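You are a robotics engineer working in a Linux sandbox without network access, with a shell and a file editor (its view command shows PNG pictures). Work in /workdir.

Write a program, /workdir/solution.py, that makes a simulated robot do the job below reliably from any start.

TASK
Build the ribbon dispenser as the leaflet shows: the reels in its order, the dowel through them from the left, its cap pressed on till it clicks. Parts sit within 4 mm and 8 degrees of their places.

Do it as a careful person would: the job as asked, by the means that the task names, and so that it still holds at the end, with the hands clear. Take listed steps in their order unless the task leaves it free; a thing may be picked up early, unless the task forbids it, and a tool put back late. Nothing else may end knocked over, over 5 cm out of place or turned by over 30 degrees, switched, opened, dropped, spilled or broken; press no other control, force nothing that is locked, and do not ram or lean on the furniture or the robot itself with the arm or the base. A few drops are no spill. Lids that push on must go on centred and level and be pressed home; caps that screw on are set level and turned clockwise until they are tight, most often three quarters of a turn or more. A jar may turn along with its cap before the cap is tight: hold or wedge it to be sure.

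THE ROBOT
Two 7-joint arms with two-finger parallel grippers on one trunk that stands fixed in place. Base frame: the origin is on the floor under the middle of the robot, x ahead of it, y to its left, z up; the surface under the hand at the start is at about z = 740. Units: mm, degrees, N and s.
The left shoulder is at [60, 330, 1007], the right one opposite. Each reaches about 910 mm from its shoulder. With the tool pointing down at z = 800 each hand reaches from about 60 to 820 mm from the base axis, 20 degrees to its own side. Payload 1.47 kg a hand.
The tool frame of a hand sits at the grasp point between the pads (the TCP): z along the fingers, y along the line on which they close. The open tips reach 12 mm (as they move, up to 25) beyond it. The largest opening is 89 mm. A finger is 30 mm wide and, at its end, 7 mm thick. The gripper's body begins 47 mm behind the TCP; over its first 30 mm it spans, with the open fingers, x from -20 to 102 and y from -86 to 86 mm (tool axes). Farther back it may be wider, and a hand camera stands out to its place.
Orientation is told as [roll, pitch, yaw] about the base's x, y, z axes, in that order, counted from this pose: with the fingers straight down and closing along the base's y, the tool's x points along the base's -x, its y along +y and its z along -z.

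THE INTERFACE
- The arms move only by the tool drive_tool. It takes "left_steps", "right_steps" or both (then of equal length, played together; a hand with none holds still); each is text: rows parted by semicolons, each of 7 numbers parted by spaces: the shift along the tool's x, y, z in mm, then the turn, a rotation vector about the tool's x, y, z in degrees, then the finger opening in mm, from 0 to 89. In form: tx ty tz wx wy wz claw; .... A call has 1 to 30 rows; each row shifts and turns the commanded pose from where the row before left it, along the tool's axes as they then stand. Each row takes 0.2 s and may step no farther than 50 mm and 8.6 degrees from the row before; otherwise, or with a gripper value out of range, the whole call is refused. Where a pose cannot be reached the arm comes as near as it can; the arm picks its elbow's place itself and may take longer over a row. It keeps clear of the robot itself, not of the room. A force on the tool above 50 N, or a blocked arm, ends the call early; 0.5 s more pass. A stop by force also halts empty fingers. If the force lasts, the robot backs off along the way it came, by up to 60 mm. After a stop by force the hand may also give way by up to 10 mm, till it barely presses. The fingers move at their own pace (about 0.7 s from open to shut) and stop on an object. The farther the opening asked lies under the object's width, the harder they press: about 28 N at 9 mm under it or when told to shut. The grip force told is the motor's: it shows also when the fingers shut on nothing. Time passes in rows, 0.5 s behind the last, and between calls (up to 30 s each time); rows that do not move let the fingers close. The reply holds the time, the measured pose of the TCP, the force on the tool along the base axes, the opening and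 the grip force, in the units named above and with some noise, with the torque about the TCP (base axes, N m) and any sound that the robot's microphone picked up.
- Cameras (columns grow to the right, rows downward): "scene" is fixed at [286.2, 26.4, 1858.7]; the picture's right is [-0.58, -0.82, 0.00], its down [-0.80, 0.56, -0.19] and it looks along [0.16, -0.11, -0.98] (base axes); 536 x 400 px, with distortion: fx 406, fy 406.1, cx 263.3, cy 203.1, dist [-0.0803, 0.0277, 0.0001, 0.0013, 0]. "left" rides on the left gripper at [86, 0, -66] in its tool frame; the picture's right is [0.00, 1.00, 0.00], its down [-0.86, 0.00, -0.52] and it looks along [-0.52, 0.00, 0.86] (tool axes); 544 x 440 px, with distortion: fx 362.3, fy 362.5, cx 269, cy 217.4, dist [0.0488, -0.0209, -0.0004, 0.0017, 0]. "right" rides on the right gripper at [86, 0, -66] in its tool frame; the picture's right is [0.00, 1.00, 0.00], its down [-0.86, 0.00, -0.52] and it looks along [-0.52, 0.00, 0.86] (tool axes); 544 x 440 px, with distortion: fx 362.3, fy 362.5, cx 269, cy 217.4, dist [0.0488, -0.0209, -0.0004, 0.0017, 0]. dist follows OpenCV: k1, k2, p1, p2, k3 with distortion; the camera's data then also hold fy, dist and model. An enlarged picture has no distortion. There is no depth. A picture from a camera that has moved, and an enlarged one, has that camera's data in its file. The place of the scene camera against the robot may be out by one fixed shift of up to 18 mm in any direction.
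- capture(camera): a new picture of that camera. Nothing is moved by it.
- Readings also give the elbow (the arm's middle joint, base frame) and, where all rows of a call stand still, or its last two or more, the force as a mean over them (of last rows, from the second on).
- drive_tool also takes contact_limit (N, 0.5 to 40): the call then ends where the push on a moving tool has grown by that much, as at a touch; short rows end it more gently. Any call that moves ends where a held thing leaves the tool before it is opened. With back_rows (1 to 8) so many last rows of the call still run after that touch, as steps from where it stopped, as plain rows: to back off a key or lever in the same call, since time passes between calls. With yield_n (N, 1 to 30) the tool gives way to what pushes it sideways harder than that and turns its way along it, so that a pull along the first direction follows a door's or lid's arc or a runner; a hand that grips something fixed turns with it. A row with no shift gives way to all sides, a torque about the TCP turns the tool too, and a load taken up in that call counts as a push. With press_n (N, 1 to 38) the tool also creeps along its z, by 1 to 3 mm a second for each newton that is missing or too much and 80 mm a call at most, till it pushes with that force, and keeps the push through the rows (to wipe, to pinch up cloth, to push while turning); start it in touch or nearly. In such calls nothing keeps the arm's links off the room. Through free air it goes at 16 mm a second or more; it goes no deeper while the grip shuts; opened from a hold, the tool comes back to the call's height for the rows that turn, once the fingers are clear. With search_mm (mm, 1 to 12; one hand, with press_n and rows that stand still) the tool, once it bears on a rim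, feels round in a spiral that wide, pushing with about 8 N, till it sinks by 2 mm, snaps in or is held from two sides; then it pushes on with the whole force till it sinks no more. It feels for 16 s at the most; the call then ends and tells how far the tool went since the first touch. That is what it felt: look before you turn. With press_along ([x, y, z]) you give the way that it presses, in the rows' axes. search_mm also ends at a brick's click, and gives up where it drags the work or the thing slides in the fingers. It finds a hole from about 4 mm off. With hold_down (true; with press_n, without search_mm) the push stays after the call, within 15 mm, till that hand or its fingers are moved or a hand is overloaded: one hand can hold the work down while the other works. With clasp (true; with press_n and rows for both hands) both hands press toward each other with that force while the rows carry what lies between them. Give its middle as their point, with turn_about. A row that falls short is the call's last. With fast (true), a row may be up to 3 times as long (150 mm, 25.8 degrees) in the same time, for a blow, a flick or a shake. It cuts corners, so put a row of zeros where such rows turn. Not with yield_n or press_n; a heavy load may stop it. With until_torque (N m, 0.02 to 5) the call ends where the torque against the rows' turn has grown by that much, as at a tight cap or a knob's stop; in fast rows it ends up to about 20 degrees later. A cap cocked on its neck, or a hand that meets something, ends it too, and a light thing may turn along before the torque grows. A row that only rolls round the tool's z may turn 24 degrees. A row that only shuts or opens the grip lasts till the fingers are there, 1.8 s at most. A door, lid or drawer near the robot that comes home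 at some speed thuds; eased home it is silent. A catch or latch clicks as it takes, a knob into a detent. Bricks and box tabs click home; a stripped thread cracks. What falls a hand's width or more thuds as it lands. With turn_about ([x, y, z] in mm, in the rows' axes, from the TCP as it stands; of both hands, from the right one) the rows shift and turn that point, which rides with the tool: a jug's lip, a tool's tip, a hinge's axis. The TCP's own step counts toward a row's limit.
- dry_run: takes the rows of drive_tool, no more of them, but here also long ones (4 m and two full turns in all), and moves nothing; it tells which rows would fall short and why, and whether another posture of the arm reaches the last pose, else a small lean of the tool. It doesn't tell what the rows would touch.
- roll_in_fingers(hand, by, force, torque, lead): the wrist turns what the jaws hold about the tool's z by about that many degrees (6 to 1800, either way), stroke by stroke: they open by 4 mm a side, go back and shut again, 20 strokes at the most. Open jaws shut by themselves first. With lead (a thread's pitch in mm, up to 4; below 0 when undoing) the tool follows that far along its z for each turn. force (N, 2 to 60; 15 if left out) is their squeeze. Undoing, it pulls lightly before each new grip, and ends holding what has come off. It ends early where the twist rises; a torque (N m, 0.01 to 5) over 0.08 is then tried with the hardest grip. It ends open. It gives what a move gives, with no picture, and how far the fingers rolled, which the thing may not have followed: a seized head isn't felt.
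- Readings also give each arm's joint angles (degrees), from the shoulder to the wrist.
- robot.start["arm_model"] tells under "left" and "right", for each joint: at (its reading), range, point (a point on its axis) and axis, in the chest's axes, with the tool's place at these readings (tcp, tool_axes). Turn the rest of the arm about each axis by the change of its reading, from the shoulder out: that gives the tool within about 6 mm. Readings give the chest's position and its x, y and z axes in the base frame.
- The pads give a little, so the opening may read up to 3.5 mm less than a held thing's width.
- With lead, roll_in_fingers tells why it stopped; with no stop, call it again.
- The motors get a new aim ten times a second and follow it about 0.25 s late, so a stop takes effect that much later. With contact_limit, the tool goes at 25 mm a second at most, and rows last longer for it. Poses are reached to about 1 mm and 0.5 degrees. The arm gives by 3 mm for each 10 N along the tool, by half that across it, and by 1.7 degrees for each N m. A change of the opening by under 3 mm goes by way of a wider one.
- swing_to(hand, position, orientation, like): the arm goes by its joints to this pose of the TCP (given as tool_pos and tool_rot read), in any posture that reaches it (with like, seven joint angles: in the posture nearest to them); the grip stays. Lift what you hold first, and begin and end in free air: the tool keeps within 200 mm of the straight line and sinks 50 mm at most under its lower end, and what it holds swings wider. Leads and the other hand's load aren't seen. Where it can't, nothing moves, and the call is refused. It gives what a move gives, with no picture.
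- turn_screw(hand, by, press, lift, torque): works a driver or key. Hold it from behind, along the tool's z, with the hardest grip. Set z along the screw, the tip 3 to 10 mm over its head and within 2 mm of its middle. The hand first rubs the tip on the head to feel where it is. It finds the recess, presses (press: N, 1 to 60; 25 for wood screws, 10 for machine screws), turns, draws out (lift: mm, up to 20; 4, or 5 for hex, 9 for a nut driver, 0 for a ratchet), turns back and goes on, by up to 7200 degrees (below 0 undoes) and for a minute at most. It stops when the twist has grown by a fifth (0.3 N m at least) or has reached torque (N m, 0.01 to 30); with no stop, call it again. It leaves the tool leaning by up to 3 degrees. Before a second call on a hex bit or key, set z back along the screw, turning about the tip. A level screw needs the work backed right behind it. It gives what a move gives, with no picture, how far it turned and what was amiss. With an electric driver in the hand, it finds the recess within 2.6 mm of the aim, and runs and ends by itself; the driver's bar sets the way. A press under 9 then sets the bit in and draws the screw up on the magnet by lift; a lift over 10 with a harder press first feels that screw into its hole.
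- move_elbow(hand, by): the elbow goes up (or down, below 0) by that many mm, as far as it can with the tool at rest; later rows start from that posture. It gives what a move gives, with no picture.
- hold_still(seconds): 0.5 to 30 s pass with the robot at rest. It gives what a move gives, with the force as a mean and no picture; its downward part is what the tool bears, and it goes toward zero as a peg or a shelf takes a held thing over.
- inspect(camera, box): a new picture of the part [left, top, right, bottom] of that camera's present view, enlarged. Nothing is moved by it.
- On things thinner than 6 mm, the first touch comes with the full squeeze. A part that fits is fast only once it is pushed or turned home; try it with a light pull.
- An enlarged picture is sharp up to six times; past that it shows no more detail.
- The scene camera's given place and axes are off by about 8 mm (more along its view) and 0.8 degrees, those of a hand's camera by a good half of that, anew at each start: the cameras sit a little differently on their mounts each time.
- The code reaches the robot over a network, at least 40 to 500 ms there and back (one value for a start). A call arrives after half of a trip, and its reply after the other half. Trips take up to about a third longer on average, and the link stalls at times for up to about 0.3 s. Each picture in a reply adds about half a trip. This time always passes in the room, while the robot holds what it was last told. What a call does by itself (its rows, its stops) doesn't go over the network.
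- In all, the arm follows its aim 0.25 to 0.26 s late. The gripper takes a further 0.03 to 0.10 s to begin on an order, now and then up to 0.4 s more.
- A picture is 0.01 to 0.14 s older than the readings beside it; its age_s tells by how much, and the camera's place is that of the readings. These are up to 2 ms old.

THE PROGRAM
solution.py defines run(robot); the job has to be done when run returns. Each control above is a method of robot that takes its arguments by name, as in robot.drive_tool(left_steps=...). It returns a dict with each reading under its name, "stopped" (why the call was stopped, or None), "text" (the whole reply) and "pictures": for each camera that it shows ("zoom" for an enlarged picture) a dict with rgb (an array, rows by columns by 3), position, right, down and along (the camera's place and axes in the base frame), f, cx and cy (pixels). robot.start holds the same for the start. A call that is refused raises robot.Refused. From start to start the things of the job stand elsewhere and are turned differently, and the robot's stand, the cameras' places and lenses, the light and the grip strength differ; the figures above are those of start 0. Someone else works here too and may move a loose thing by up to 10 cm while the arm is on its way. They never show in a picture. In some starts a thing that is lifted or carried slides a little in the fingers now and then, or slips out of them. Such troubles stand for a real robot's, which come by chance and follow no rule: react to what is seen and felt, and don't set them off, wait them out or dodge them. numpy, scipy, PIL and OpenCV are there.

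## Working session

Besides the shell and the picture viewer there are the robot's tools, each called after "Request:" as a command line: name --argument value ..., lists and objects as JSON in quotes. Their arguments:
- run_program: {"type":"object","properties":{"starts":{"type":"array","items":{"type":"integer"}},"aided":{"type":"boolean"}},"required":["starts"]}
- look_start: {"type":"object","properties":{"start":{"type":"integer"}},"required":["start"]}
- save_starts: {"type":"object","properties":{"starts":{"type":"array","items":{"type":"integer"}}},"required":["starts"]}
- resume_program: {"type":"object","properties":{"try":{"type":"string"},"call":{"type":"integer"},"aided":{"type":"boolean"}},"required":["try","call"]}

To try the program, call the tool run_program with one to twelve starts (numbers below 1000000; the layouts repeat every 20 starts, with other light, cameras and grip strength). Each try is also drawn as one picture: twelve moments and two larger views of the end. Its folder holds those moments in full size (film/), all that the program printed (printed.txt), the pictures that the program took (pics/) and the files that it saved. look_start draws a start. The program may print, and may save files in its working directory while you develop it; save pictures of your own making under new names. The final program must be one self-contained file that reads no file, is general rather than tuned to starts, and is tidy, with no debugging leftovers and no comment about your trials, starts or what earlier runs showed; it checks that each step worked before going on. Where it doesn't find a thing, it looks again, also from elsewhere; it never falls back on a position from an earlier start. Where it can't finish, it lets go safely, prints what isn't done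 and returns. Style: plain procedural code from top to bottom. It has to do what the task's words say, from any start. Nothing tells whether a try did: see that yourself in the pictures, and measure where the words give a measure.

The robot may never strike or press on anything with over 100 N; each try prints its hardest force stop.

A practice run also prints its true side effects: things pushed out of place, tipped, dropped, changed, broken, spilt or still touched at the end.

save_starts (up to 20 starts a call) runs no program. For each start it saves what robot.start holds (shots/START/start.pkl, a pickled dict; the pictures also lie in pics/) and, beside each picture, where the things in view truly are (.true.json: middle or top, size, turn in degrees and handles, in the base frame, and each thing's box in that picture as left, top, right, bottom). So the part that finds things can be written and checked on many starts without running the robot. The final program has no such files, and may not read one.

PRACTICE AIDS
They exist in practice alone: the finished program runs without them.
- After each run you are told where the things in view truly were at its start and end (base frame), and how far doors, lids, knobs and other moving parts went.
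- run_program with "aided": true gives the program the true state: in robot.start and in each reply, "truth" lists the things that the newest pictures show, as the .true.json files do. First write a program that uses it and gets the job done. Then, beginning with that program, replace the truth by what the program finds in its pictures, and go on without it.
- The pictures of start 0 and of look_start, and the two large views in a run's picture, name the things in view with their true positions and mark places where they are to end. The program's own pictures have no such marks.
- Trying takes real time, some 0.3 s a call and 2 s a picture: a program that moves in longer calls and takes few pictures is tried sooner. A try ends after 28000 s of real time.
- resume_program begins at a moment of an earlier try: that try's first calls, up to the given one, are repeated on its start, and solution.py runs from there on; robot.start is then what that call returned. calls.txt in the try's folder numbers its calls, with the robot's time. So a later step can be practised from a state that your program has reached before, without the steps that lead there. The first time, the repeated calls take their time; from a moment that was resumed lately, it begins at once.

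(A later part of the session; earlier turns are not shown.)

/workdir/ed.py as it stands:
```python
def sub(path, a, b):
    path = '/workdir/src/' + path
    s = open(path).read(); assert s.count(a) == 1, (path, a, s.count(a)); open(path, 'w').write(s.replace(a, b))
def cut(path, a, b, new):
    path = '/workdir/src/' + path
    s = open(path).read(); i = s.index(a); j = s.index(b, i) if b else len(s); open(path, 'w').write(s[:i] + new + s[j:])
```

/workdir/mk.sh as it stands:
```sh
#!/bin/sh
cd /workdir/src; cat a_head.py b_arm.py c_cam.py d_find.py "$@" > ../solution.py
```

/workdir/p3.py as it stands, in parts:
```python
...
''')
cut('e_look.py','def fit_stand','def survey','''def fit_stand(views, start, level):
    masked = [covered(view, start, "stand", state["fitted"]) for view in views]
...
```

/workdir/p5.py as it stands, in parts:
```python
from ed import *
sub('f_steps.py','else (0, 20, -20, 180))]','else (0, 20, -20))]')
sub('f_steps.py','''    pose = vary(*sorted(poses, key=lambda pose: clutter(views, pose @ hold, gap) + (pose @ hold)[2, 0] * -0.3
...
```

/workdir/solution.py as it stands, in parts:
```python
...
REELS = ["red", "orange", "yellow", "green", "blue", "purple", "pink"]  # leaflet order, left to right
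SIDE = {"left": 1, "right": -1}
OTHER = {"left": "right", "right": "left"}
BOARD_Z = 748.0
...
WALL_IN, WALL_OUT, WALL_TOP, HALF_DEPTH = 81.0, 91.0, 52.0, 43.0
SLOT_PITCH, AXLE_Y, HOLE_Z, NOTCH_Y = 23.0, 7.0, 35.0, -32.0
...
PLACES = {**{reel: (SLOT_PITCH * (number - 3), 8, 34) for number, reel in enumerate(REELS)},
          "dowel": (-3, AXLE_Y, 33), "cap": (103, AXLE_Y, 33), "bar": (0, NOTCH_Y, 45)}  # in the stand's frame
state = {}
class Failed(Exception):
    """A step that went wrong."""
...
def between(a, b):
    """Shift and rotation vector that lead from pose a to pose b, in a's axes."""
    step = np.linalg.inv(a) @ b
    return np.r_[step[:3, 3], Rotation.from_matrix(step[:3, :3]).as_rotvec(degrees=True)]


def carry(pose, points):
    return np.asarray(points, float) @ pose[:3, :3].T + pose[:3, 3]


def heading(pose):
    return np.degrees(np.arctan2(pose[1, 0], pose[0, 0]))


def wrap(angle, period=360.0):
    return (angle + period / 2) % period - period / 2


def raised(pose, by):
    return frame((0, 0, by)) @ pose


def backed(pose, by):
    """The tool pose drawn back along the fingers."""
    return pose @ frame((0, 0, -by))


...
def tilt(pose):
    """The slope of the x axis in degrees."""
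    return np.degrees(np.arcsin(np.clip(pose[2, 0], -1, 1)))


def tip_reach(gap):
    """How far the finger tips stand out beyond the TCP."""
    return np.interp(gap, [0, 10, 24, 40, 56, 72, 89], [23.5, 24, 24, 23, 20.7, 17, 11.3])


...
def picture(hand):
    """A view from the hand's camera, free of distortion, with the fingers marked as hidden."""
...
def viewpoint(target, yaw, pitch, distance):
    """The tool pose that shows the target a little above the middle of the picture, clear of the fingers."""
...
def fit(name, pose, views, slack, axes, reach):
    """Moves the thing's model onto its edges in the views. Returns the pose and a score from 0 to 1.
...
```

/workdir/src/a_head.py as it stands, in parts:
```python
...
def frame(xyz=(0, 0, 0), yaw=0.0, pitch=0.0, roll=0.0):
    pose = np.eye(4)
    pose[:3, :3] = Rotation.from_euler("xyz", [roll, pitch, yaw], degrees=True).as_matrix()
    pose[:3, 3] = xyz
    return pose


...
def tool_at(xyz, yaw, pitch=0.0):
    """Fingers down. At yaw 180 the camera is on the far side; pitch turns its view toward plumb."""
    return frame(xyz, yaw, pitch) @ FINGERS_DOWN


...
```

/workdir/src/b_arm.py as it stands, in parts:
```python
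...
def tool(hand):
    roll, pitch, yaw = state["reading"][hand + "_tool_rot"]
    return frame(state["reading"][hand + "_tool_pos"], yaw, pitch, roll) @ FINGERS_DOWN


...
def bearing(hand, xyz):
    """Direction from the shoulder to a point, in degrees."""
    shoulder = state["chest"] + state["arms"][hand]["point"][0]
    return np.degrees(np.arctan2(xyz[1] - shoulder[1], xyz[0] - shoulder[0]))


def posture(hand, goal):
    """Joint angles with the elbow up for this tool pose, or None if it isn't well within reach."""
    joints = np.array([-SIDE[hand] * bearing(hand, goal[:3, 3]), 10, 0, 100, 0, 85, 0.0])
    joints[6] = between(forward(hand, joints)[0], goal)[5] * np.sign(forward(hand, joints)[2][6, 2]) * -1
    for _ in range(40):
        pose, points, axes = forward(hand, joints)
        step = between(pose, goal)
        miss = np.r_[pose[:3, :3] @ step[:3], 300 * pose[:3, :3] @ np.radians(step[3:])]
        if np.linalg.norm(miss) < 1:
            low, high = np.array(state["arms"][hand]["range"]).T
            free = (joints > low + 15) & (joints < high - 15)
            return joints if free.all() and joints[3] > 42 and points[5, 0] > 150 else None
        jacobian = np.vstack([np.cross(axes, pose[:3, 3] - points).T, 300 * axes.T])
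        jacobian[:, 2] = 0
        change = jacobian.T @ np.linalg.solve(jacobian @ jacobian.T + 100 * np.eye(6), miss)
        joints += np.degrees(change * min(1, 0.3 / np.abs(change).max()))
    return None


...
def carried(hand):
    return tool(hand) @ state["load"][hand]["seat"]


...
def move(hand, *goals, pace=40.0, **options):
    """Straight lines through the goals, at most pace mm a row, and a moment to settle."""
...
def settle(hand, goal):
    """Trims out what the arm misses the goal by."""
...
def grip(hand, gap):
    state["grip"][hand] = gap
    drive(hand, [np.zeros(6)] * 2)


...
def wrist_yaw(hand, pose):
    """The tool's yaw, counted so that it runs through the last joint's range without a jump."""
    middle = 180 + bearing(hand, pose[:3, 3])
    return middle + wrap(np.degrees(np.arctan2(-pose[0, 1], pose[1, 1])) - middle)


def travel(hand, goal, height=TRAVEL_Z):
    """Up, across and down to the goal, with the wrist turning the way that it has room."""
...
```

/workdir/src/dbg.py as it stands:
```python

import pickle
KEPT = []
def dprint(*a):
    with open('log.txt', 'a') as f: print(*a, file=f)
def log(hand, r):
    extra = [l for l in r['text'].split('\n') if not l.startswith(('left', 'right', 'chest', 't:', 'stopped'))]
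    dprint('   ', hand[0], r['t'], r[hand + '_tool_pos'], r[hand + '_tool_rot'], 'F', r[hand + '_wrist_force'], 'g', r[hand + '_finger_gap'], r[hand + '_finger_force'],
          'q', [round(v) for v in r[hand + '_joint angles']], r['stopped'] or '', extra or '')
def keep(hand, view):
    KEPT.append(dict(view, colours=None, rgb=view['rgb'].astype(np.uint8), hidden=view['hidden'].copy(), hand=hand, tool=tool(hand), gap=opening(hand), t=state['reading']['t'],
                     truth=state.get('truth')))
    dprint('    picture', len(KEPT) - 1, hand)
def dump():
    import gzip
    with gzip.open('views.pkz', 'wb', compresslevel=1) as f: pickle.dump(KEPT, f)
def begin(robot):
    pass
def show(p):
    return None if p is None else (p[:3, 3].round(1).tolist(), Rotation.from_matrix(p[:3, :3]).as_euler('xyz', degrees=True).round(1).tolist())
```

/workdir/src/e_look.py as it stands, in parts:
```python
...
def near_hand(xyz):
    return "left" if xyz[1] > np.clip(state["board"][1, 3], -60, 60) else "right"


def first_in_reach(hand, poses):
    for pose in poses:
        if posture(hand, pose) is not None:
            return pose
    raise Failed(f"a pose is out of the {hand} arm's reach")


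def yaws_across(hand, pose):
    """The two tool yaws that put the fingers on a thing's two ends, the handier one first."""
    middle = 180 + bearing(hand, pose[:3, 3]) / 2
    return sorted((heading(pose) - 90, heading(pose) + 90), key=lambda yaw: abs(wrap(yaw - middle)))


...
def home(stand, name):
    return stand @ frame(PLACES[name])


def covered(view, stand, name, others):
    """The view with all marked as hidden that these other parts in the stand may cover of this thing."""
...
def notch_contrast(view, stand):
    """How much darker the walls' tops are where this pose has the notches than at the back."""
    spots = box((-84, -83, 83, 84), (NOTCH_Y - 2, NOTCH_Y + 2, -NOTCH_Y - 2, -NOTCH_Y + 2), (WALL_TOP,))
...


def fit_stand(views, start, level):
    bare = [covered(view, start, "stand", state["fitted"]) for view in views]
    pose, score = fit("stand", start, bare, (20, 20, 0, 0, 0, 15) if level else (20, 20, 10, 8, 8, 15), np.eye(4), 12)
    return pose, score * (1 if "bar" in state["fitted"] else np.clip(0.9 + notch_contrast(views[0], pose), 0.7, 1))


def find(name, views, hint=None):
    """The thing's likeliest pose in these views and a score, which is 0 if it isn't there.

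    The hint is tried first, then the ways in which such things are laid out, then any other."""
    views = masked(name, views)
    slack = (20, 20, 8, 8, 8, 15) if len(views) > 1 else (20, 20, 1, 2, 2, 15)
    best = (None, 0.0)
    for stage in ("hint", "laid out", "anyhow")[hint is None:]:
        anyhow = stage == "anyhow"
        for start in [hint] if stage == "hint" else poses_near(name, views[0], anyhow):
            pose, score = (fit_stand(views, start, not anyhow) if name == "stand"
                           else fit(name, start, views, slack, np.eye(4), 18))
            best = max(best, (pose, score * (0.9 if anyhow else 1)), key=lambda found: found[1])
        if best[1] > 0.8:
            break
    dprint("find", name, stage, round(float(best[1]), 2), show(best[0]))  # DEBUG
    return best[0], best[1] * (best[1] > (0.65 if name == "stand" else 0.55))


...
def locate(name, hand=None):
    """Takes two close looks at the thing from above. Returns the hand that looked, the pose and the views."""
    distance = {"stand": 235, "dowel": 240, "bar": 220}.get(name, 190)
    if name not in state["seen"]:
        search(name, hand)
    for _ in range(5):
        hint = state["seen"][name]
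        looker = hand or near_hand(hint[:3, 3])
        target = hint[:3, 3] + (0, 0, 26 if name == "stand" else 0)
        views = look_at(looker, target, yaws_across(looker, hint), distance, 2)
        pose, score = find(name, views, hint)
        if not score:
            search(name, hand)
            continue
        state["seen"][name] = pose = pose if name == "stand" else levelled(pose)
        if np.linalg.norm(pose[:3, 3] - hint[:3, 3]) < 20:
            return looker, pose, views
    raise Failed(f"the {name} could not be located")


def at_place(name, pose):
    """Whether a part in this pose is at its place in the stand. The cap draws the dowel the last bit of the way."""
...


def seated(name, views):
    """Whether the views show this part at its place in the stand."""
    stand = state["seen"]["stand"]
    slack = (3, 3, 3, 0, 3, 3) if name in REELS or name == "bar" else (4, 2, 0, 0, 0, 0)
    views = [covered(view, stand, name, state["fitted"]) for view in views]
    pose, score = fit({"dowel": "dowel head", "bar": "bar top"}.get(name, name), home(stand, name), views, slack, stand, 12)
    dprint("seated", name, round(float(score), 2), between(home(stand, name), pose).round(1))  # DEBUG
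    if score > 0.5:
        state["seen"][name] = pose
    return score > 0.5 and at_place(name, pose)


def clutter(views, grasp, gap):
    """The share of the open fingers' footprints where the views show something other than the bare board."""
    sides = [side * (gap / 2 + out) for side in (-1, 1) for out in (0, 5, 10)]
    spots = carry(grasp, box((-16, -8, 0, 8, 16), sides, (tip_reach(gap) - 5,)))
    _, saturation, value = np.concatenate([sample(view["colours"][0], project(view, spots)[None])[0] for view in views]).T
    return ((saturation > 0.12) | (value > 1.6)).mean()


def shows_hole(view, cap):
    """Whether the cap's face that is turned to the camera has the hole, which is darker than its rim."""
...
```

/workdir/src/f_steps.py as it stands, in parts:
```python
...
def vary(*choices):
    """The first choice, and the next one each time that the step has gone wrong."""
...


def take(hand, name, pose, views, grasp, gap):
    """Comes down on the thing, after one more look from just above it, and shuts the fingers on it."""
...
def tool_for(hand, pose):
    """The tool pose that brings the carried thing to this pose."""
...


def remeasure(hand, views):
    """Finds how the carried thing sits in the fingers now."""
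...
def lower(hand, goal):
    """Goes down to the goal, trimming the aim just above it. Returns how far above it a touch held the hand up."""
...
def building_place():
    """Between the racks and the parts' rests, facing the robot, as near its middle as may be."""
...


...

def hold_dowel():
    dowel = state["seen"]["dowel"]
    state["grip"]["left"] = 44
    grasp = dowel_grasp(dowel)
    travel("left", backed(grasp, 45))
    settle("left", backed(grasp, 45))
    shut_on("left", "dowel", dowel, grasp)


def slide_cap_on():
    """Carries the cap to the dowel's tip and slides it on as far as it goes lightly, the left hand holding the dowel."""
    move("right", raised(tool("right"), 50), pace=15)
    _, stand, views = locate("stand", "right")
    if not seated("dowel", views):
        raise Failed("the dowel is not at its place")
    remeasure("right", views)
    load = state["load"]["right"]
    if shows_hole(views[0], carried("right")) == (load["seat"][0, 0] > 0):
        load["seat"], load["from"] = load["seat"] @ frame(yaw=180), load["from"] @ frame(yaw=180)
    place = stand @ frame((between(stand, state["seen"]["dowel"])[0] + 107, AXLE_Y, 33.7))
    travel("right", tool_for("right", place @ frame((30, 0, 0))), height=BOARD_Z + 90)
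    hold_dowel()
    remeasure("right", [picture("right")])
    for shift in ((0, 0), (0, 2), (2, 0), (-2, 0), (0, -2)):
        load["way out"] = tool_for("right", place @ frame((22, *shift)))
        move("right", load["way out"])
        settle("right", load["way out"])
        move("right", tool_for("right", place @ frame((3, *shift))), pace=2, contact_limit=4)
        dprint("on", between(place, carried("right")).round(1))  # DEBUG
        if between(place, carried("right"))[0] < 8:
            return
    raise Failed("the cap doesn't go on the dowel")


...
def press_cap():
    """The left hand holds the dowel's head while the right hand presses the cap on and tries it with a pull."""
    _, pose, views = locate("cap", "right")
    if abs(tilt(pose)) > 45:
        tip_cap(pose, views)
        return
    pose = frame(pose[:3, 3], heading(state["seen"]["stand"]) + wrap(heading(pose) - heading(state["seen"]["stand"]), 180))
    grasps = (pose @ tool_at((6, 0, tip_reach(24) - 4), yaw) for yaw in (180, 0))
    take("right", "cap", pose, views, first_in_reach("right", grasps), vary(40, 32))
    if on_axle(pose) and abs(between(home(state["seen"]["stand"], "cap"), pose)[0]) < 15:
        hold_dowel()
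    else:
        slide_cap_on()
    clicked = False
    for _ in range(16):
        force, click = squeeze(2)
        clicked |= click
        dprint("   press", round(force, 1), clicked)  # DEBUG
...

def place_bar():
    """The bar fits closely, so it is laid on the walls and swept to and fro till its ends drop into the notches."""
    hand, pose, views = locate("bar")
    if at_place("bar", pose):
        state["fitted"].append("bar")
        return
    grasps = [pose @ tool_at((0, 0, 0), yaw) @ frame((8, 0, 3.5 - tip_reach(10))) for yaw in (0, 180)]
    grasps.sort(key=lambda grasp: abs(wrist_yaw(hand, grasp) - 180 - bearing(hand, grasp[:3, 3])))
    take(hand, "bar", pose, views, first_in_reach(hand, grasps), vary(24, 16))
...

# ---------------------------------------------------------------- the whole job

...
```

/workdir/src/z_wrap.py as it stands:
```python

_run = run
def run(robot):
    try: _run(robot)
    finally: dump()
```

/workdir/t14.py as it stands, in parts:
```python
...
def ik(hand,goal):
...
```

Request:
run_program --starts '[14,1]' --aided true

```text
start 14: the program ran to its end; ended at 1029 s after 535 calls; force stops 0; side effects: none; picture: runs/013_start14/film.png
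truly, at the start (base frame, mm): ribbon stand middle [529.0, -182.0, 774.0], turned 66.0 degrees; red satin reel middle [562.0, 110.0, 781.0], turned -178.0 degrees; orange satin reel middle [555.0, -413.0, 781.0], turned -178.0 degrees; yellow satin reel middle [561.0, 20.0, 781.0], turned -178.0 degrees; green satin reel middle [562.0, 155.0, 781.0], turned -178.0 degrees; blue satin reel middle [555.0, -458.0, 781.0], turned -178.0 degrees; purple satin reel middle [556.0, -368.0, 781.0], turned -178.0 degrees; pink satin reel middle [561.0, 65.0, 781.0], turned -178.0 degrees; long dowel middle [406.0, 62.0, 765.0], turned -86.0 degrees; guide bar middle [343.0, -180.0, 761.0], turned -91.0 degrees; dowel cap middle [401.0, -402.0, 764.0], turned -91.0 degrees; grey project board middle [448.0, -162.0, 757.0], turned -91.0 degrees; leaflet middle [823.0, -184.0, 873.0], turned -101.0 degrees
truly, at the end (base frame, mm): ribbon stand middle [424.0, -161.0, 774.0], turned -90.0 degrees; red satin reel middle [432.0, -91.0, 782.0], turned 180.0 degrees; orange satin reel middle [432.0, -115.0, 782.0], turned 180.0 degrees; yellow satin reel middle [432.0, -139.0, 781.0], turned 180.0 degrees; green satin reel middle [431.0, -161.0, 781.0], turned 180.0 degrees; blue satin reel middle [431.0, -184.0, 782.0], turned 179.0 degrees; purple satin reel middle [432.0, -209.0, 782.0], turned 180.0 degrees; pink satin reel middle [432.0, -232.0, 782.0], turned 179.0 degrees; long dowel middle [431.0, -157.0, 781.0], turned 180.0 degrees; guide bar middle [392.0, -155.0, 782.0], turned -90.0 degrees; dowel cap middle [430.0, -263.0, 781.0], turned 0.0 degrees; grey project board middle [448.0, -162.0, 757.0], turned -91.0 degrees
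Trouble: the fingers missed the stand
Trouble: the blue slipped out of the fingers
Trouble: the bar is not at its place
Trouble: the fingers met something on the way to the bar
Trouble: the fingers met something on the way to the bar
Trouble: the fingers met something on the way to the bar
Trouble: the fingers met something on the way to the bar
Trouble: the fingers met something on the way to the bar
Not done: bar

start 1: the program ran to its end; ended at 601 s after 367 calls; force stops 0; side effects: none; picture: runs/013_start1/film.png
truly, at the start (base frame, mm): ribbon stand middle [474.0, -91.0, 774.0], turned 68.0 degrees; red satin reel middle [501.0, 261.0, 781.0], turned -180.0 degrees; orange satin reel middle [501.0, -262.0, 781.0], turned -180.0 degrees; yellow satin reel middle [501.0, 171.0, 781.0], turned -180.0 degrees; green satin reel middle [501.0, 306.0, 781.0], turned -180.0 degrees; blue satin reel middle [501.0, -307.0, 781.0], turned -180.0 degrees; purple satin reel middle [501.0, -217.0, 781.0], turned -180.0 degrees; pink satin reel middle [501.0, 216.0, 781.0], turned -180.0 degrees; long dowel middle [346.0, 211.0, 765.0], turned -86.0 degrees; guide bar middle [286.0, -32.0, 761.0], turned -90.0 degrees; dowel cap middle [346.0, -252.0, 764.0], turned -90.0 degrees; grey project board middle [391.0, -12.0, 757.0], turned -90.0 degrees; leaflet middle [715.0, -71.0, 873.0], turned -85.0 degrees
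truly, at the end (base frame, mm): ribbon stand middle [377.0, -7.0, 774.0], turned -90.0 degrees; red satin reel middle [386.0, 63.0, 782.0], turned -180.0 degrees; orange satin reel middle [385.0, 40.0, 782.0], turned -180.0 degrees; yellow satin reel middle [385.0, 17.0, 782.0], turned 0.0 degrees; green satin reel middle [386.0, -7.0, 782.0], turned -179.0 degrees; blue satin reel middle [386.0, -29.0, 782.0], turned -180.0 degrees; purple satin reel middle [386.0, -53.0, 781.0], turned -180.0 degrees; pink satin reel middle [385.0, -77.0, 782.0], turned -180.0 degrees; long dowel middle [346.0, 211.0, 765.0], turned -86.0 degrees; guide bar middle [286.0, -32.0, 761.0], turned -90.0 degrees; dowel cap middle [346.0, -252.0, 764.0], turned -90.0 degrees
Trouble: the yellow slipped out of the fingers
Trouble: the yellow slipped out of the fingers
Trouble: a pose is out of the left arm's reach
Trouble: a pose is out of the left arm's reach
Trouble: a pose is out of the left arm's reach
Trouble: a pose is out of the left arm's reach
Trouble: a pose is out of the left arm's reach
Trouble: a pose is out of the left arm's reach
Not done: dowel, cap, bar
```

```bash
cd /workdir && cat > lg.sh <<'E'
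#!/bin/sh
# usage: lg.sh run from-pattern nlines
awk -v p="$2" '$0~p{f=1} f' runs/$1/log.txt | head -$3 | sed -e 's/stopped in row.*/STOP/' -e 's/ q \[[^]]*\]//' -e 's/^ *//' -e 's/, /,/g' | cut -c1-150
E
chmod +x lg.sh; grep -v "^    [lr] \|picture\|elbow" runs/013_start14/log.txt | cut -c1-120 | sed -n '14,200p' | grep -v "press\|pull\|find stand hint [01].[09]" | head -75; ./lg.sh 013_start14 "again bar" 40
```

```text
find yellow laid out 0.94 ([559.5, 22.6, 779.0], [-0.0, -0.4, 89.0])
find yellow laid out 0.87 ([560.1, 16.4, 779.0], [-0.2, 1.1, 85.1])
find green anyhow 0.0 None
find green anyhow 0.0 None
find green laid out 1.0 ([562.1, 153.8, 779.0], [-1.1, -1.1, 89.3])
find blue laid out 0.97 ([554.7, -457.1, 779.1], [0.0, -1.1, 89.7])
find blue anyhow 0.0 None
find blue anyhow 0.0 None
find purple laid out 0.98 ([555.2, -366.5, 779.0], [-1.7, -1.1, 90.5])
find purple laid out 0.88 ([557.6, -369.4, 779.0], [5.5, 1.3, 91.4])
find purple anyhow 0.0 None
find pink anyhow 0.45 ([388.6, -399.3, 779.0], [-0.4, -0.5, 84.2])
find pink anyhow 0.63 ([560.6, 77.1, 779.0], [-0.0, 0.0, 111.6])
find pink laid out 0.98 ([560.9, 63.9, 779.1], [-0.0, -0.4, 89.1])
find dowel anyhow 0.0 None
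find dowel laid out 1.0 ([403.5, 63.8, 763.0], [0.0, -0.0, -90.4])
find dowel laid out 0.99 ([404.5, 62.5, 762.9], [0.0, -0.2, -91.0])
find cap laid out 1.0 ([399.2, -401.1, 762.0], [-0.1, -0.1, 88.9])
find cap laid out 1.0 ([400.7, -402.9, 762.0], [-0.0, 0.0, 89.4])
find cap laid out 0.81 ([579.7, 63.6, 762.0], [-0.0, -0.0, 88.7])
find bar laid out 0.82 ([340.2, -176.5, 758.0], [-0.1, -0.0, 89.6])
find bar laid out 0.86 ([341.4, -180.5, 758.0], [0.2, 0.1, 89.6])
find bar anyhow 0.55 ([339.5, -176.5, 758.0], [0.0, -0.1, 89.1])
find stand hint 0.86 ([528.2, -181.9, 748.0], [0.0, 0.0, 66.6])
find stand hint 0.83 ([527.5, -181.5, 748.0], [0.0, 0.0, 66.7])
TROUBLE 125.4 the fingers missed the stand
find stand laid out 0.84 ([510.2, -247.5, 748.0], [0.0, 0.0, 66.7])
find stand hint 0.82 ([509.8, -247.1, 748.0], [0.0, 0.0, 66.6])
find stand hint 0.83 ([510.5, -247.3, 748.0], [0.0, 0.0, 66.6])
find stand hint 0.85 ([424.9, -158.0, 748.0], [0.0, 0.0, -90.1])
find red hint 0.95 ([560.8, 109.2, 781.8], [0.8, -0.1, 89.1])
again red 0.99 [ 0.   0.3 -0.4 -0.   0.3  0. ] ([560.5, 109.3, 781.5], [-0.0, 0.2, 89.1])
find stand hint 0.86 ([424.2, -158.6, 748.0], [0.0, 0.0, -90.8])
held red 0.5 [-0.  -0.2 -0.4  0.  -0.1 -0. ]
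above [ 1.2  0.8 -0.2 -0.1 -0.2  0. ] 0.0
find stand hint 0.85 ([424.0, -158.7, 748.0], [0.0, 0.0, -90.7])
seated red 0.95 [-1.9  1.2 -0.3  0.   1.   0.1]
find orange hint 0.98 ([554.7, -412.4, 781.9], [0.1, -0.3, 89.3])
again orange 1.0 [-0.1 -0.  -0.2 -0.   0.2  0.2] ([554.7, -412.5, 781.7], [-0.0, -0.1, 89.5])
find stand anyhow 0.79 ([424.0, -157.8, 748.0], [0.0, 0.0, -90.0])
held orange 0.57 [-0.  -0.1 -0.2  0.   0.  -0. ]
above [ 0.7  0.4  0.5  0.3  0.1 -0.3] 0.0
find stand hint 0.87 ([424.2, -156.6, 748.0], [0.0, 0.0, -90.0])
seated orange 0.99 [-0.3  1.3 -0.2 -0.   0.9 -0.3]
find yellow hint 0.97 ([559.4, 19.3, 781.7], [2.1, -0.0, 89.4])
again yellow 0.98 [ 0.1 -0.1  0.2 -0.  -0.3 -0.3] ([559.4, 19.3, 782.0], [0.0, -0.3, 89.1])
find stand anyhow 0.79 ([423.9, -157.3, 748.0], [0.0, 0.0, -90.6])
held yellow 0.56 [ 0.2  0.2  0.   0.  -0.1  0. ]
above [ 0.  -0.1  1.1  0.1 -0.1 -0.1] 0.0
find stand anyhow 0.78 ([423.8, -157.4, 748.0], [0.0, 0.0, -90.5])
seated yellow 0.8 [-1.4  1.4 -0.5  0.   1.7 -0.7]
find green laid out 0.87 ([560.0, 154.0, 774.6], [-0.5, -0.4, 88.9])
again green 0.96 [ 0.3 -1.   6.4  0.   0.2 -0.2] ([561.0, 154.2, 781.0], [0.0, -0.2, 88.8])
find stand laid out 0.8 ([423.9, -157.3, 748.0], [0.0, 0.0, -90.6])
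held green 0.7 [-3.8 -0.1  9.   0.   0.2  0. ]
above [0.4 0.3 0.3 0.2 0.2 0.2] 0.0
find stand anyhow 0.79 ([423.7, -157.3, 748.0], [0.0, 0.0, -90.5])
seated green 0.96 [-0.2  1.3  0.   0.  -0.  -0.2]
find blue hint 0.99 ([554.3, -457.4, 781.8], [0.3, -0.2, 89.5])
again blue 1.0 [ 0.   0.1 -0.2  0.  -0.1 -0. ] ([554.1, -457.3, 781.6], [0.0, -0.3, 89.5])
TROUBLE 446.6 the blue slipped out of the fingers
find stand hint 0.82 ([424.0, -156.5, 748.0], [0.0, 0.0, -89.9])
seated red 0.93 [-0.9  2.  -0.   0.  -0.1  0.1]
seated orange 0.99 [-0.5  1.6 -0.8 -0.   0.8 -0. ]
seated yellow 0.98 [-0.4  1.6 -0.6  0.   0.1 -0.3]
seated green 0.96 [-0.1  1.   0.5  0.  -0.1 -0.3]
find blue hint 0.98 ([551.7, -457.6, 781.7], [1.8, -0.3, 89.4])
again blue 0.99 [ 0.  -0.1  0.1  0.  -0.1  0. ] ([551.8, -457.6, 781.8], [0.0, -0.3, 89.4])
find stand anyhow 0.79 ([424.3, -156.6, 748.0], [0.0, 0.0, -89.9])
held blue 0.62 [-1.6 -0.1  5.1  0.   0.1 -0. ]
above [ 0.8 -0.1 -0.3  0.1 -0.  -0.4] 0.0
find stand hint 0.83 ([424.0, -156.3, 748.0], [0.0, 0.0, -89.8])
seated blue 0.97 [ 0.7 -2.5 -0.2 -0.  -0.2 -0.5]
find purple hint 0.99 ([555.0, -367.2, 781.0], [-1.0, -0.9, 89.3])
again purple 1.0 [-0.3 -0.1  0.2  0.   0.5  0.2] ([555.1, -367.4, 781.2], [-0.0, -0.3, 89.6])
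again bar 0.99 [-0.7 -0.5  0.9  0.   0.   0. ] ([342.9,-180.4,762.1],[-0.0,-0.2,89.6])
r 818.8 [342.1,-173.1,827.6] [0.1,0.2,-90.2] F [0.1,0.2,-0.8] g 23.6 0.1  
r 820.0 [343.3,-171.7,827.7] [0.1,0.2,-90.2] F [0.0,-0.4,-0.2] g 23.6 0.2  
r 821.1 [343.2,-171.7,827.7] [0.1,0.2,-90.2] F [-0.1,0.3,-0.5] g 23.6 0.1  
r 824.3 [341.0,-172.7,783.2] [-0.3,0.1,-90.5] F [0.6,0.6,0.5] g 23.6 0.0  
r 825.4 [343.1,-172.2,782.4] [0.2,0.2,-90.5] F [-0.2,-0.6,0.4] g 23.6 0.2  
r 826.8 [343.0,-172.2,782.3] [0.2,0.2,-90.5] F [-0.9,0.5,-0.8] g 10.0 28.5  
r 829.1 [343.1,-171.0,852.4] [0.2,0.2,-90.5] F [-0.1,0.0,0.5] g 10.0 28.4  
r 833.5 [425.2,-160.5,926.5] [0.0,-0.2,180.0] F [-0.2,0.0,-0.2] g 10.0 28.6  
picture 96 right
r 835.9 [368.1,-160.9,919.5] [0.2,20.2,180.0] F [-0.4,0.2,0.0] g 10.0 28.0  
picture 97 right
find stand hint 0.84 ([423.6,-160.5,748.0],[0.0,0.0,-90.0])
held bar 0.62 [-1.1 -0.   0.  -0.  -2.5 -0. ]
r 840.8 [392.7,-153.2,839.9] [-0.1,0.0,-90.3] F [-1.1,0.4,-0.4] g 10.0 27.6  
picture 98 right
held bar 0.81 [ 0.8 -0.1 -0.2 -0.   0.1 -0. ]
r 842.4 [392.0,-150.3,843.5] [-0.1,0.0,-89.8] F [0.2,-0.1,0.5] g 10.0 27.7  
r 843.5 [391.0,-150.5,843.4] [-0.1,0.0,-90.3] F [-0.1,0.6,-0.4] g 10.0 27.7  
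r 844.7 [391.9,-150.2,841.8] [-0.1,0.0,-89.8] F [-0.6,-0.2,-0.4] g 10.0 27.7  
r 846.4 [391.0,-150.7,834.5] [0.3,0.1,-90.3] F [-0.2,-0.5,-0.4] g 10.0 27.7  
r 847.6 [391.5,-150.5,833.8] [-0.2,0.0,-89.8] F [-0.4,-0.8,-0.1] g 10.0 27.9  
r 849.5 [391.2,-149.0,826.4] [0.3,0.5,-90.1] F [0.1,-0.6,-0.6] g 10.0 27.8 STOP
r 850.7 [391.1,-149.0,826.4] [0.3,0.5,-90.1] F [-0.4,1.0,-0.5] g 11.8 0.1  
r 851.8 [391.9,-150.8,824.3] [-0.1,-0.1,-90.1] F [0.3,0.7,0.2] g 11.8 0.1  
r 853.0 [391.8,-150.8,825.6] [-0.1,-0.1,-90.1] F [0.7,0.6,0.6] g 11.8 0.1  
r 854.1 [391.6,-149.6,824.6] [-0.1,-0.1,-90.1] F [-0.4,0.5,1.2] g 11.8 0.0  
r 858.6 [392.3,-150.6,825.2] [0.4,0.0,-90.1] F [0.7,0.3,-0.2] g 11.8 0.0  
r 860.0 [392.3,-150.7,825.2] [0.4,0.0,-90.1] F [-0.5,0.5,-0.1] g 0.0 22.0  
swept 0.0 [-0.3  0.7 -0.4 -0.4 -0.   0.1]
r 862.0 [391.0,-149.8,870.5] [0.1,0.0,-89.7] F [-0.2,0.2,-0.1] g 0.0 22.5  
r 866.1 [422.2,-161.3,926.1] [-0.5,-0.1,179.8] F [-0.3,-0.6,-0.1] g 88.8 0.0  
picture 99 right
r 868.5 [369.3,-162.6,917.6] [0.2,20.0,179.9] F [0.0,-0.2,0.8] g 88.8 0.1  
picture 100 right
find stand hint 0.87 ([422.3,-160.2,748.0],[0.0,0.0,-90.1])
seated bar 0.99 [-5.   1.  -9.8  0.1 15.3  0.1]
r 871.6 [431.0,-162.4,950.6] [0.2,0.0,160.0] F [0.7,0.0,0.3] g 88.8 0.1  
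picture 101 right
r 874.0 [373.4,-142.1,940.6] [0.0,20.0,160.0] F [0.3,-0.1,0.0] g 88.8 0.1  
```

```bash
cd /workdir && ./lg.sh 013_start14 "again blue" 9 | tail -6; ./lg.sh 013_start1 "again yellow" 60 | grep -v "^[lr].* g 3[56]\|picture\|seated\|g 88" | head -24; cat > t21.py <<'E'
from t14 import *
print('--')
for yaw in (0,180):
  g=s.frame((346,211,765),-90)@s.tool_at((-106,0,15),yaw)
  print(*ik('left',g))
E
python3 t21.py | tail -4
```

```text
r 436.7 [531.4,-457.8,865.2] [-0.6,14.9,179.5] F [-0.9,0.3,-0.4] g 35.7 0.0  
r 439.8 [542.1,-456.9,821.3] [-0.1,15.0,179.1] F [0.7,-0.5,0.1] g 35.7 0.0  
r 440.9 [543.8,-457.6,822.4] [-0.8,15.3,179.5] F [-0.1,-0.2,0.4] g 35.7 0.1  
r 442.1 [542.7,-458.2,821.3] [-0.1,15.0,179.6] F [0.7,0.3,-1.0] g 35.7 0.0  
r 443.2 [543.5,-456.7,821.7] [-0.1,15.0,179.6] F [0.3,0.4,-0.8] g 35.7 0.0  
r 444.6 [543.5,-456.7,821.8] [-0.7,14.8,179.5] F [-0.7,0.6,0.9] g 18.6 28.0  
again yellow 0.97 [ 0.  -0.  -0.   0.   0.2  0. ] ([500.6,169.6,782.1],[0.0,0.0,89.9])
l 247.1 [489.8,169.3,822.0] [-0.2,15.0,179.8] F [0.1,0.3,0.0] g 18.1 25.6  
l 248.9 [489.9,168.4,866.9] [-0.2,15.0,179.8] F [-0.4,-0.2,-0.5] g 18.1 25.9  
l 251.5 [374.5,-6.2,925.9] [0.1,0.5,-179.5] F [0.0,0.9,-0.2] g 0.1 21.3 STOP
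TROUBLE 251.5 the yellow slipped out of the fingers
l 252.7 [374.6,-6.0,925.9] [0.1,0.5,-179.5] F [0.2,0.4,-0.4] g 6.0 0.0  
l 253.6 [374.6,-6.0,925.9] [0.1,0.5,-179.5] F [-1.2,0.1,-0.1] g 6.0 0.0  
find stand hint 0.85 ([376.2,-7.7,748.0],[0.0,0.0,-89.8])
find yellow anyhow 0.17 ([436.3,92.4,780.0],[0.8,-4.8,9.0])
find yellow laid out 1.0 ([450.4,107.8,779.0],[-0.0,0.3,89.4])
find yellow hint 0.99 ([450.4,108.5,776.8],[-0.1,-0.0,89.7])
l 278.0 [427.5,108.5,860.7] [0.1,15.3,179.7] F [0.9,-0.3,-0.4] g 26.9 0.0  
again yellow 0.98 [ 0.1 -0.2  0.4 -0.   0.1  0. ] ([450.5,108.6,777.2],[-0.0,0.1,89.8])
l 279.4 [428.2,108.7,860.2] [0.0,14.7,179.7] F [-0.1,-0.2,0.1] g 26.9 0.2  
l 282.4 [440.4,108.5,818.7] [0.0,15.2,179.6] F [0.9,1.1,0.1] g 26.9 0.1  
l 283.4 [439.2,108.5,816.6] [0.0,15.2,179.6] F [-0.7,-0.5,0.3] g 26.9 0.1  
l 284.4 [440.0,108.7,816.7] [0.4,14.9,-179.9] F [0.6,0.3,0.7] g 26.9 0.0  
l 285.5 [440.0,108.8,816.8] [0.4,14.9,-179.9] F [-0.6,0.0,0.5] g 17.8 25.8  
l 287.7 [439.6,109.2,860.8] [0.4,14.9,-179.9] F [0.3,1.1,0.3] g 0.2 20.6 STOP
TROUBLE 287.7 the yellow slipped out of the fingers
l 288.9 [439.6,109.2,860.8] [0.4,14.9,-179.9] F [0.1,-0.2,0.1] g 6.1 0.1  
l 289.9 [439.3,109.3,868.8] [0.4,14.9,-179.9] F [0.1,-0.6,0.4] g 6.1 0.0  
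find stand hint 0.83 ([376.1,-7.7,748.0],[0.0,0.0,-89.9])
find yellow hint 0.98 ([435.3,107.1,777.1],[2.4,0.1,92.2])
[[-175.0, 175.0], [-116.0, 118.0], [-175.0, 175.0], [-3.0, 181.0], [-175.0, 175.0], [-95.0, 178.0], [-175.0, 175.0]]
--
5 [  3. -11.   0. 166.   0.  25.  93.] 0.3 [  55.  330. 1305.] [ 270.  320. 1027.]
5 [  3. -11.   0. 166.   0.  25. -87.] 0.3 [  55.  330. 1305.] [ 270.  320. 1027.]
```

```bash
cd /workdir && cat > p6.py <<'E'
from ed import *
sub('b_arm.py','''            free = (joints > low + 15) & (joints < high - 15)
''','''            free = np.minimum(joints - low, high - joints) > (15, 15, 15, 6, 15, 15, 15)
''')
cut('e_look.py','def fit_stand','def find(','''def fit_stand(views, start, level):
    inside = PLACES if "cap" in state["fitted"] else state["fitted"]
    bare = [covered(view, start, "stand", inside) for view in views[:1 if level else 2]]
    pose, score = fit("stand", start, bare, (20, 20, 0, 0, 0, 15) if level else (20, 20, 10, 8, 8, 15), np.eye(4), 12)
    return pose, score * np.clip(0.95 + notch_contrast(views[0], pose), 0.7, 1)


''')
sub('e_look.py','''    """Takes two close looks at the thing from above. Returns the hand that looked, the pose and the views."""''','''    """Takes a close look at the thing from above. Returns the hand that looked, the pose and the views."""''')
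sub('e_look.py','yaws_across(looker, hint), distance, 2)','yaws_across(looker, hint), distance, 1 if looker in state["load"] else 2)')
cut('e_look.py','def seated','def clutter','''def in_stand(name, views):
    """The part's pose if the views show it at or near its place in the stand, else None."""
    stand = state["seen"]["stand"]
    slack = (3, 3, 3, 0, 3, 3) if name in REELS or name == "bar" else (4, 2, 0, 0, 0, 0)
    views = [covered(view, stand, name, state["fitted"]) for view in views]
    pose, score = fit({"dowel": "dowel head", "bar": "bar top"}.get(name, name), home(stand, name), views, slack, stand, 14)
    dprint("seated", name, round(float(score), 2), between(home(stand, name), pose).round(1))  # DEBUG
    if score < 0.5:
        return None
    state["seen"][name] = pose
    return pose


def seated(name, views):
    pose = in_stand(name, views)
    return pose is not None and at_place(name, pose)


''')
cut('f_steps.py','def place_bar','# ---------------------------------------------------------------- the whole job','''def lay_bar(hand, over):
    """Fetches the bar and lays it on the walls, over the notches. Returns the tool's pose there."""
    _, pose, views = locate("bar", hand)
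    along = 55 * np.sign(tilt(pose)) if abs(tilt(pose)) > 6 else 0  # a leaning bar is taken near its high end
    grasps = [pose @ tool_at((along, 0, 0), yaw) @ frame((8, 0, 3.5 - tip_reach(10))) for yaw in (0, 180)]
    grasps.sort(key=lambda grasp: abs(wrist_yaw(hand, grasp) - 180 - bearing(hand, grasp[:3, 3])))
    take(hand, "bar", pose, views, first_in_reach(hand, grasps), vary(22, 15))
    load = state["load"][hand]
    move(hand, raised(tool(hand), 60), pace=15)
    travel(hand, raised(over @ frame((-load["seat"][0, 3], 0, 0)), 18), height=BOARD_Z + 100)
    remeasure(hand, [picture(hand)])
    over = over @ frame((-load["seat"][0, 3], 0, 0))
    settle(hand, raised(over, 18))
    settle(hand, raised(over, 2.5 + lower(hand, raised(over, 2))))
    state["seen"]["bar"] = carried(hand)
    del state["load"][hand]
    return over


def shift_bar(hand, over, off):
    """Pushes a bar that lies on the walls to their middle, and on till an end that has dropped in is home."""
    axes = state["seen"]["stand"][:3, :3]
    start = frame(axes @ (0, off[1], 0)) @ over
    state["grip"][hand] = 17
    travel(hand, raised(start, 25), height=BOARD_Z + 100)
    settle(hand, raised(start, 25))
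    if lower(hand, start) > 2:
        raise Failed("the fingers met something on the way to the bar")
    grip(hand, 0)
    over = frame(axes @ (2 * np.sign(off[4]) * (abs(off[4]) > 2) - off[0], 0, 0)) @ over
    move(hand, over, pace=1)
    return over


def place_bar():
    """The bar fits closely, so it is laid on the walls and swept to and fro till its ends drop into the notches."""
    hand = near_hand(state["seen"].get("bar", state["board"])[:3, 3])
    for _ in range(6):
        _, stand, views = locate("stand", hand)
        pose = in_stand("bar", views)
        if pose is not None and at_place("bar", pose):
            state["fitted"].append("bar")
            return
        yaws = sorted((0, 180), key=lambda yaw: abs(wrap(heading(stand) + yaw - 180 - bearing(hand, stand[:3, 3]))))
        over = first_in_reach(hand, (stand @ tool_at((0, NOTCH_Y, WALL_TOP + 0.8 + tip_reach(10)), yaw) for yaw in yaws))
        off = None if pose is None else between(home(stand, "bar"), pose)
        on_walls = off is not None and np.abs(off[:2]).max() < 6 and off[2] > 2 and abs(off[4]) < 6
        over = shift_bar(hand, over, off) if on_walls else lay_bar(hand, over)
        grip(hand, 12.5)
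        settle(hand, over)
        move(hand, *(frame(y * stand[:3, 1]) @ over for y in (-3.8, 3.2, -3.8, 3.2, 0)), pace=2)
        move(hand, raised(over, 45), pace=15)
        state["grip"][hand] = 89
    raise Failed("the guide bar doesn't go into the notches")


''')
cut('f_steps.py','def slide_cap_on','    hold_dowel()','''def slide_cap_on():
    """Carries the cap to the dowel's tip and slides it on as far as it goes lightly, the left hand holding the dowel."""
    stand, load = state["seen"]["stand"], state["load"]["right"]
    move("right", raised(tool("right"), 25), pace=15)
    view = picture("right")
    remeasure("right", [view])
    if shows_hole(view, carried("right")) == (load["seat"][0, 0] > 0):
        load["seat"], load["from"] = load["seat"] @ frame(yaw=180), load["from"] @ frame(yaw=180)
    place = stand @ frame((between(stand, state["seen"]["dowel"])[0] + 107, AXLE_Y, 33.7))
    travel("right", tool_for("right", place @ frame((30, 0, 0))), height=BOARD_Z + 90)
''')
sub('f_steps.py','''    _, pose, views = locate("cap", "right")
''','''    _, stand, views = locate("stand", "right")
    if not seated("dowel", views):
        raise Failed("the dowel is not at its place")
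    _, pose, views = locate("cap", "right")
''')
sub('f_steps.py','''heading(state["seen"]["stand"]) + wrap(heading(pose) - heading(state["seen"]["stand"]), 180))''','''heading(stand) + wrap(heading(pose) - heading(stand), 180))''')
sub('f_steps.py','''between(home(state["seen"]["stand"], "cap"), pose)''','''between(home(stand, "cap"), pose)''')
E
python3 p6.py; ./mk.sh e_look.py dbg.py f_steps.py z_wrap.py; cat > t22.py <<'E'
import pickle,json,numpy as np,solution as s,collections
from solution import *
bad=collections.Counter()
for k in range(20):
    st=pickle.load(open(f'shots/{k}/start.pkl','rb'))
    state.update(arms=st['arm_model'],chest=np.array(st['chest position']))
    T={x['name']:x for x in json.load(open(f'shots/{k}/pics/000_scene.true.json'))['things']}
    c=np.array(T['grey project board']['centre'][:2]) if 'grey project board' in T else np.array(T['guide bar']['centre'][:2])+(105,20)
    for d in ((0,0),(-25,0),(25,-25),(25,25)):
        B=state['board']=frame((*(c+d),748)); stand=building_place()
        def chk(tag,hand,poses,n=1):
            if sum(posture(hand,p) is not None for p in poses)<n: bad[tag,d]+=1; d==(0,0) and print(k,c,tag,hand)
        def look(tag,hand,pose,dist,z=0):
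            t=pose[:3,3]+(0,0,z)
            if not any(sum(posture(hand,viewpoint(t,y,p,dist)) is not None for p in (20,0,38,-18))>=2 for y in (*yaws_across(hand,pose),180+bearing(hand,t))): bad['look '+tag,d]+=1; print(k,d,'look',tag)
        for y in (182,317,-205,-295):
            p=B@frame((110,y,33),90);h=near_hand(p[:3,3]);look('reel',h,p,190)
            chk('reel',h,[backed(tool_at(p[:3,3],yaw,pi),41.5) for pi in (15,30) for yaw in yaws_across(h,p)])
        for h in SIDE:
            look('stand',h,stand,235,26)
            for r in ('red','pink'):
                p=home(stand,r);chk('slot',h,[raised(backed(tool_at(p[:3,3],180,pi),41.5),67) for pi in (0,15,30)])
            chk('offer',h,[tool_at((470, 30 * SIDE[h], BOARD_Z + 170), -90 * SIDE[h], -50)])
            g=tool_at((470, 30 * SIDE[h], BOARD_Z + 170), -90 * SIDE[h], -50)@frame((0,0,13.7),pitch=90)
            chk('taker',OTHER[h],[backed(g@frame(yaw=y),86) for y in (90,-90)],2)
        p=B@frame((-45,223,17),-90);look('dowel','left',p,240);chk('dowel','left',[p@tool_at((-106,0,15),0)])
        for x in (-212,-3): chk('ready','left',[stand@frame((x,7,35))@tool_at((-106,0,15),0)])
        for pi,x in ((35,-90),(0,-110),(20,-40)): chk(f'dview{pi}','right',[viewpoint(carry(stand,(x,0,26)),180,pi,235)])
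        chk('back','right',[stand@tool_at((108,7,45),180)])
        p=B@frame((-45,-240,16),-90);look('cap','right',p,190);chk('cap','right',[p@tool_at((6,0,20),180)])
        p=B@frame((-105,-20,13),-90);h=near_hand(p[:3,3]);look('bar',h,p,220);chk('bar',h,[p@tool_at((0,0,20),y) for y in (0,180)])
        chk('over',h,[stand@tool_at((0,-32,77),y) for y in (0,180)])
print(bad)
E
time python3 t22.py
```

```text
0 [ 492. -118.] taker right
0 [ 492. -118.] taker left
1 [391. -12.] taker right
1 [391. -12.] taker left
2 [553. -75.] taker right
2 [553. -75.] taker left
3 [604. -80.] taker right
3 [604. -80.] taker left
4 [595.  14.] taker right
4 [595.  14.] taker left
5 [550. -46.] taker right
5 [550. -46.] taker left
6 [596. -42.] taker right
6 [596. -42.] taker left
7 [ 399. -104.] taker right
7 [ 399. -104.] taker left
8 [541. -11.] taker right
8 [541. -11.] taker left
9 [ 495. -112.] taker right
9 [ 495. -112.] taker left
10 [543.  -8.] taker right
10 [543.  -8.] taker left
11 [448. -23.] taker right
11 [448. -23.] taker left
12 [447.   0.] taker right
12 [447.   0.] taker left
13 [448. -81.] taker right
13 [448. -81.] taker left
14 [ 448. -162.] taker right
14 [ 448. -162.] taker left
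15 [495. -31.] taker right
15 [495. -31.] taker left
16 [ 552. -118.] taker right
16 [ 552. -118.] taker left
17 [446. -18.] taker right
17 [446. -18.] taker left
18 [447. 126.] taker right
18 [447. 126.] taker left
19 [398. -56.] taker right
19 [398. -56.] taker left
Counter({('taker', (0, 0)): 40, ('taker', (-25, 0)): 40, ('taker', (25, -25)): 40, ('taker', (25, 25)): 40, ('dview35', (-25, 0)): 3, ('dview0', (25, -25)): 1, ('dview0', (25, 25)): 1})
real	1m2.235s
user	1m1.553s
sys	0m0.185s
```

```bash
cd /workdir && cat > t21.py <<'E'
from t14 import *
from solution import *
print('--')
for h in SIDE:
  o=tool_at((470, 30 * SIDE[h], BOARD_Z + 170), -90 * SIDE[h], -50); print(h,*ik(h,o))
  g=o@frame((0,0,13.7),pitch=90)
  for y in (90,-90):
    G=backed(g@frame(yaw=y),41.5); print('  ',G[:3,3].round(),G[:3,0].round(2),G[:3,2].round(2),*ik(OTHER[h],G))
E
python3 t21.py | tail -6
```

```text
left 6 [ 21.   4.   0. 131.  71.  49.  60.] 0.0 [ 129.  303. 1295.] [ 404.  195. 1106.]
   [470.  -7. 941.] [1. 0. 0.] [-0.    0.64 -0.77] 5 [ 28.   2.   0. 127.  55.  44. -11.] 0.0 [ 118. -300. 1297.] [ 395. -155. 1139.]
   [470.  -7. 941.] [-1.  0.  0.] [-0.    0.64 -0.77] 5 [  28.    2.    0.  127.   55.   44. -191.] 0.2 [ 117. -300. 1297.] [ 395. -155. 1139.]
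right 6 [ 22.   4.   0. 131.  71.  49.  60.] 0.0 [ 129. -303. 1295.] [ 404. -194. 1106.]
   [470.   7. 941.] [-1. -0.  0.] [-0.   -0.64 -0.77] 5 [  28.    2.    0.  127.   55.   44. -191.] 0.2 [ 117.  300. 1298.] [ 395.  155. 1140.]
   [470.   7. 941.] [ 1. -0.  0.] [-0.   -0.64 -0.77] 5 [ 28.   2.   0. 127.  55.  44. -11.] 0.0 [ 117.  300. 1297.] [ 395.  155. 1139.]
```

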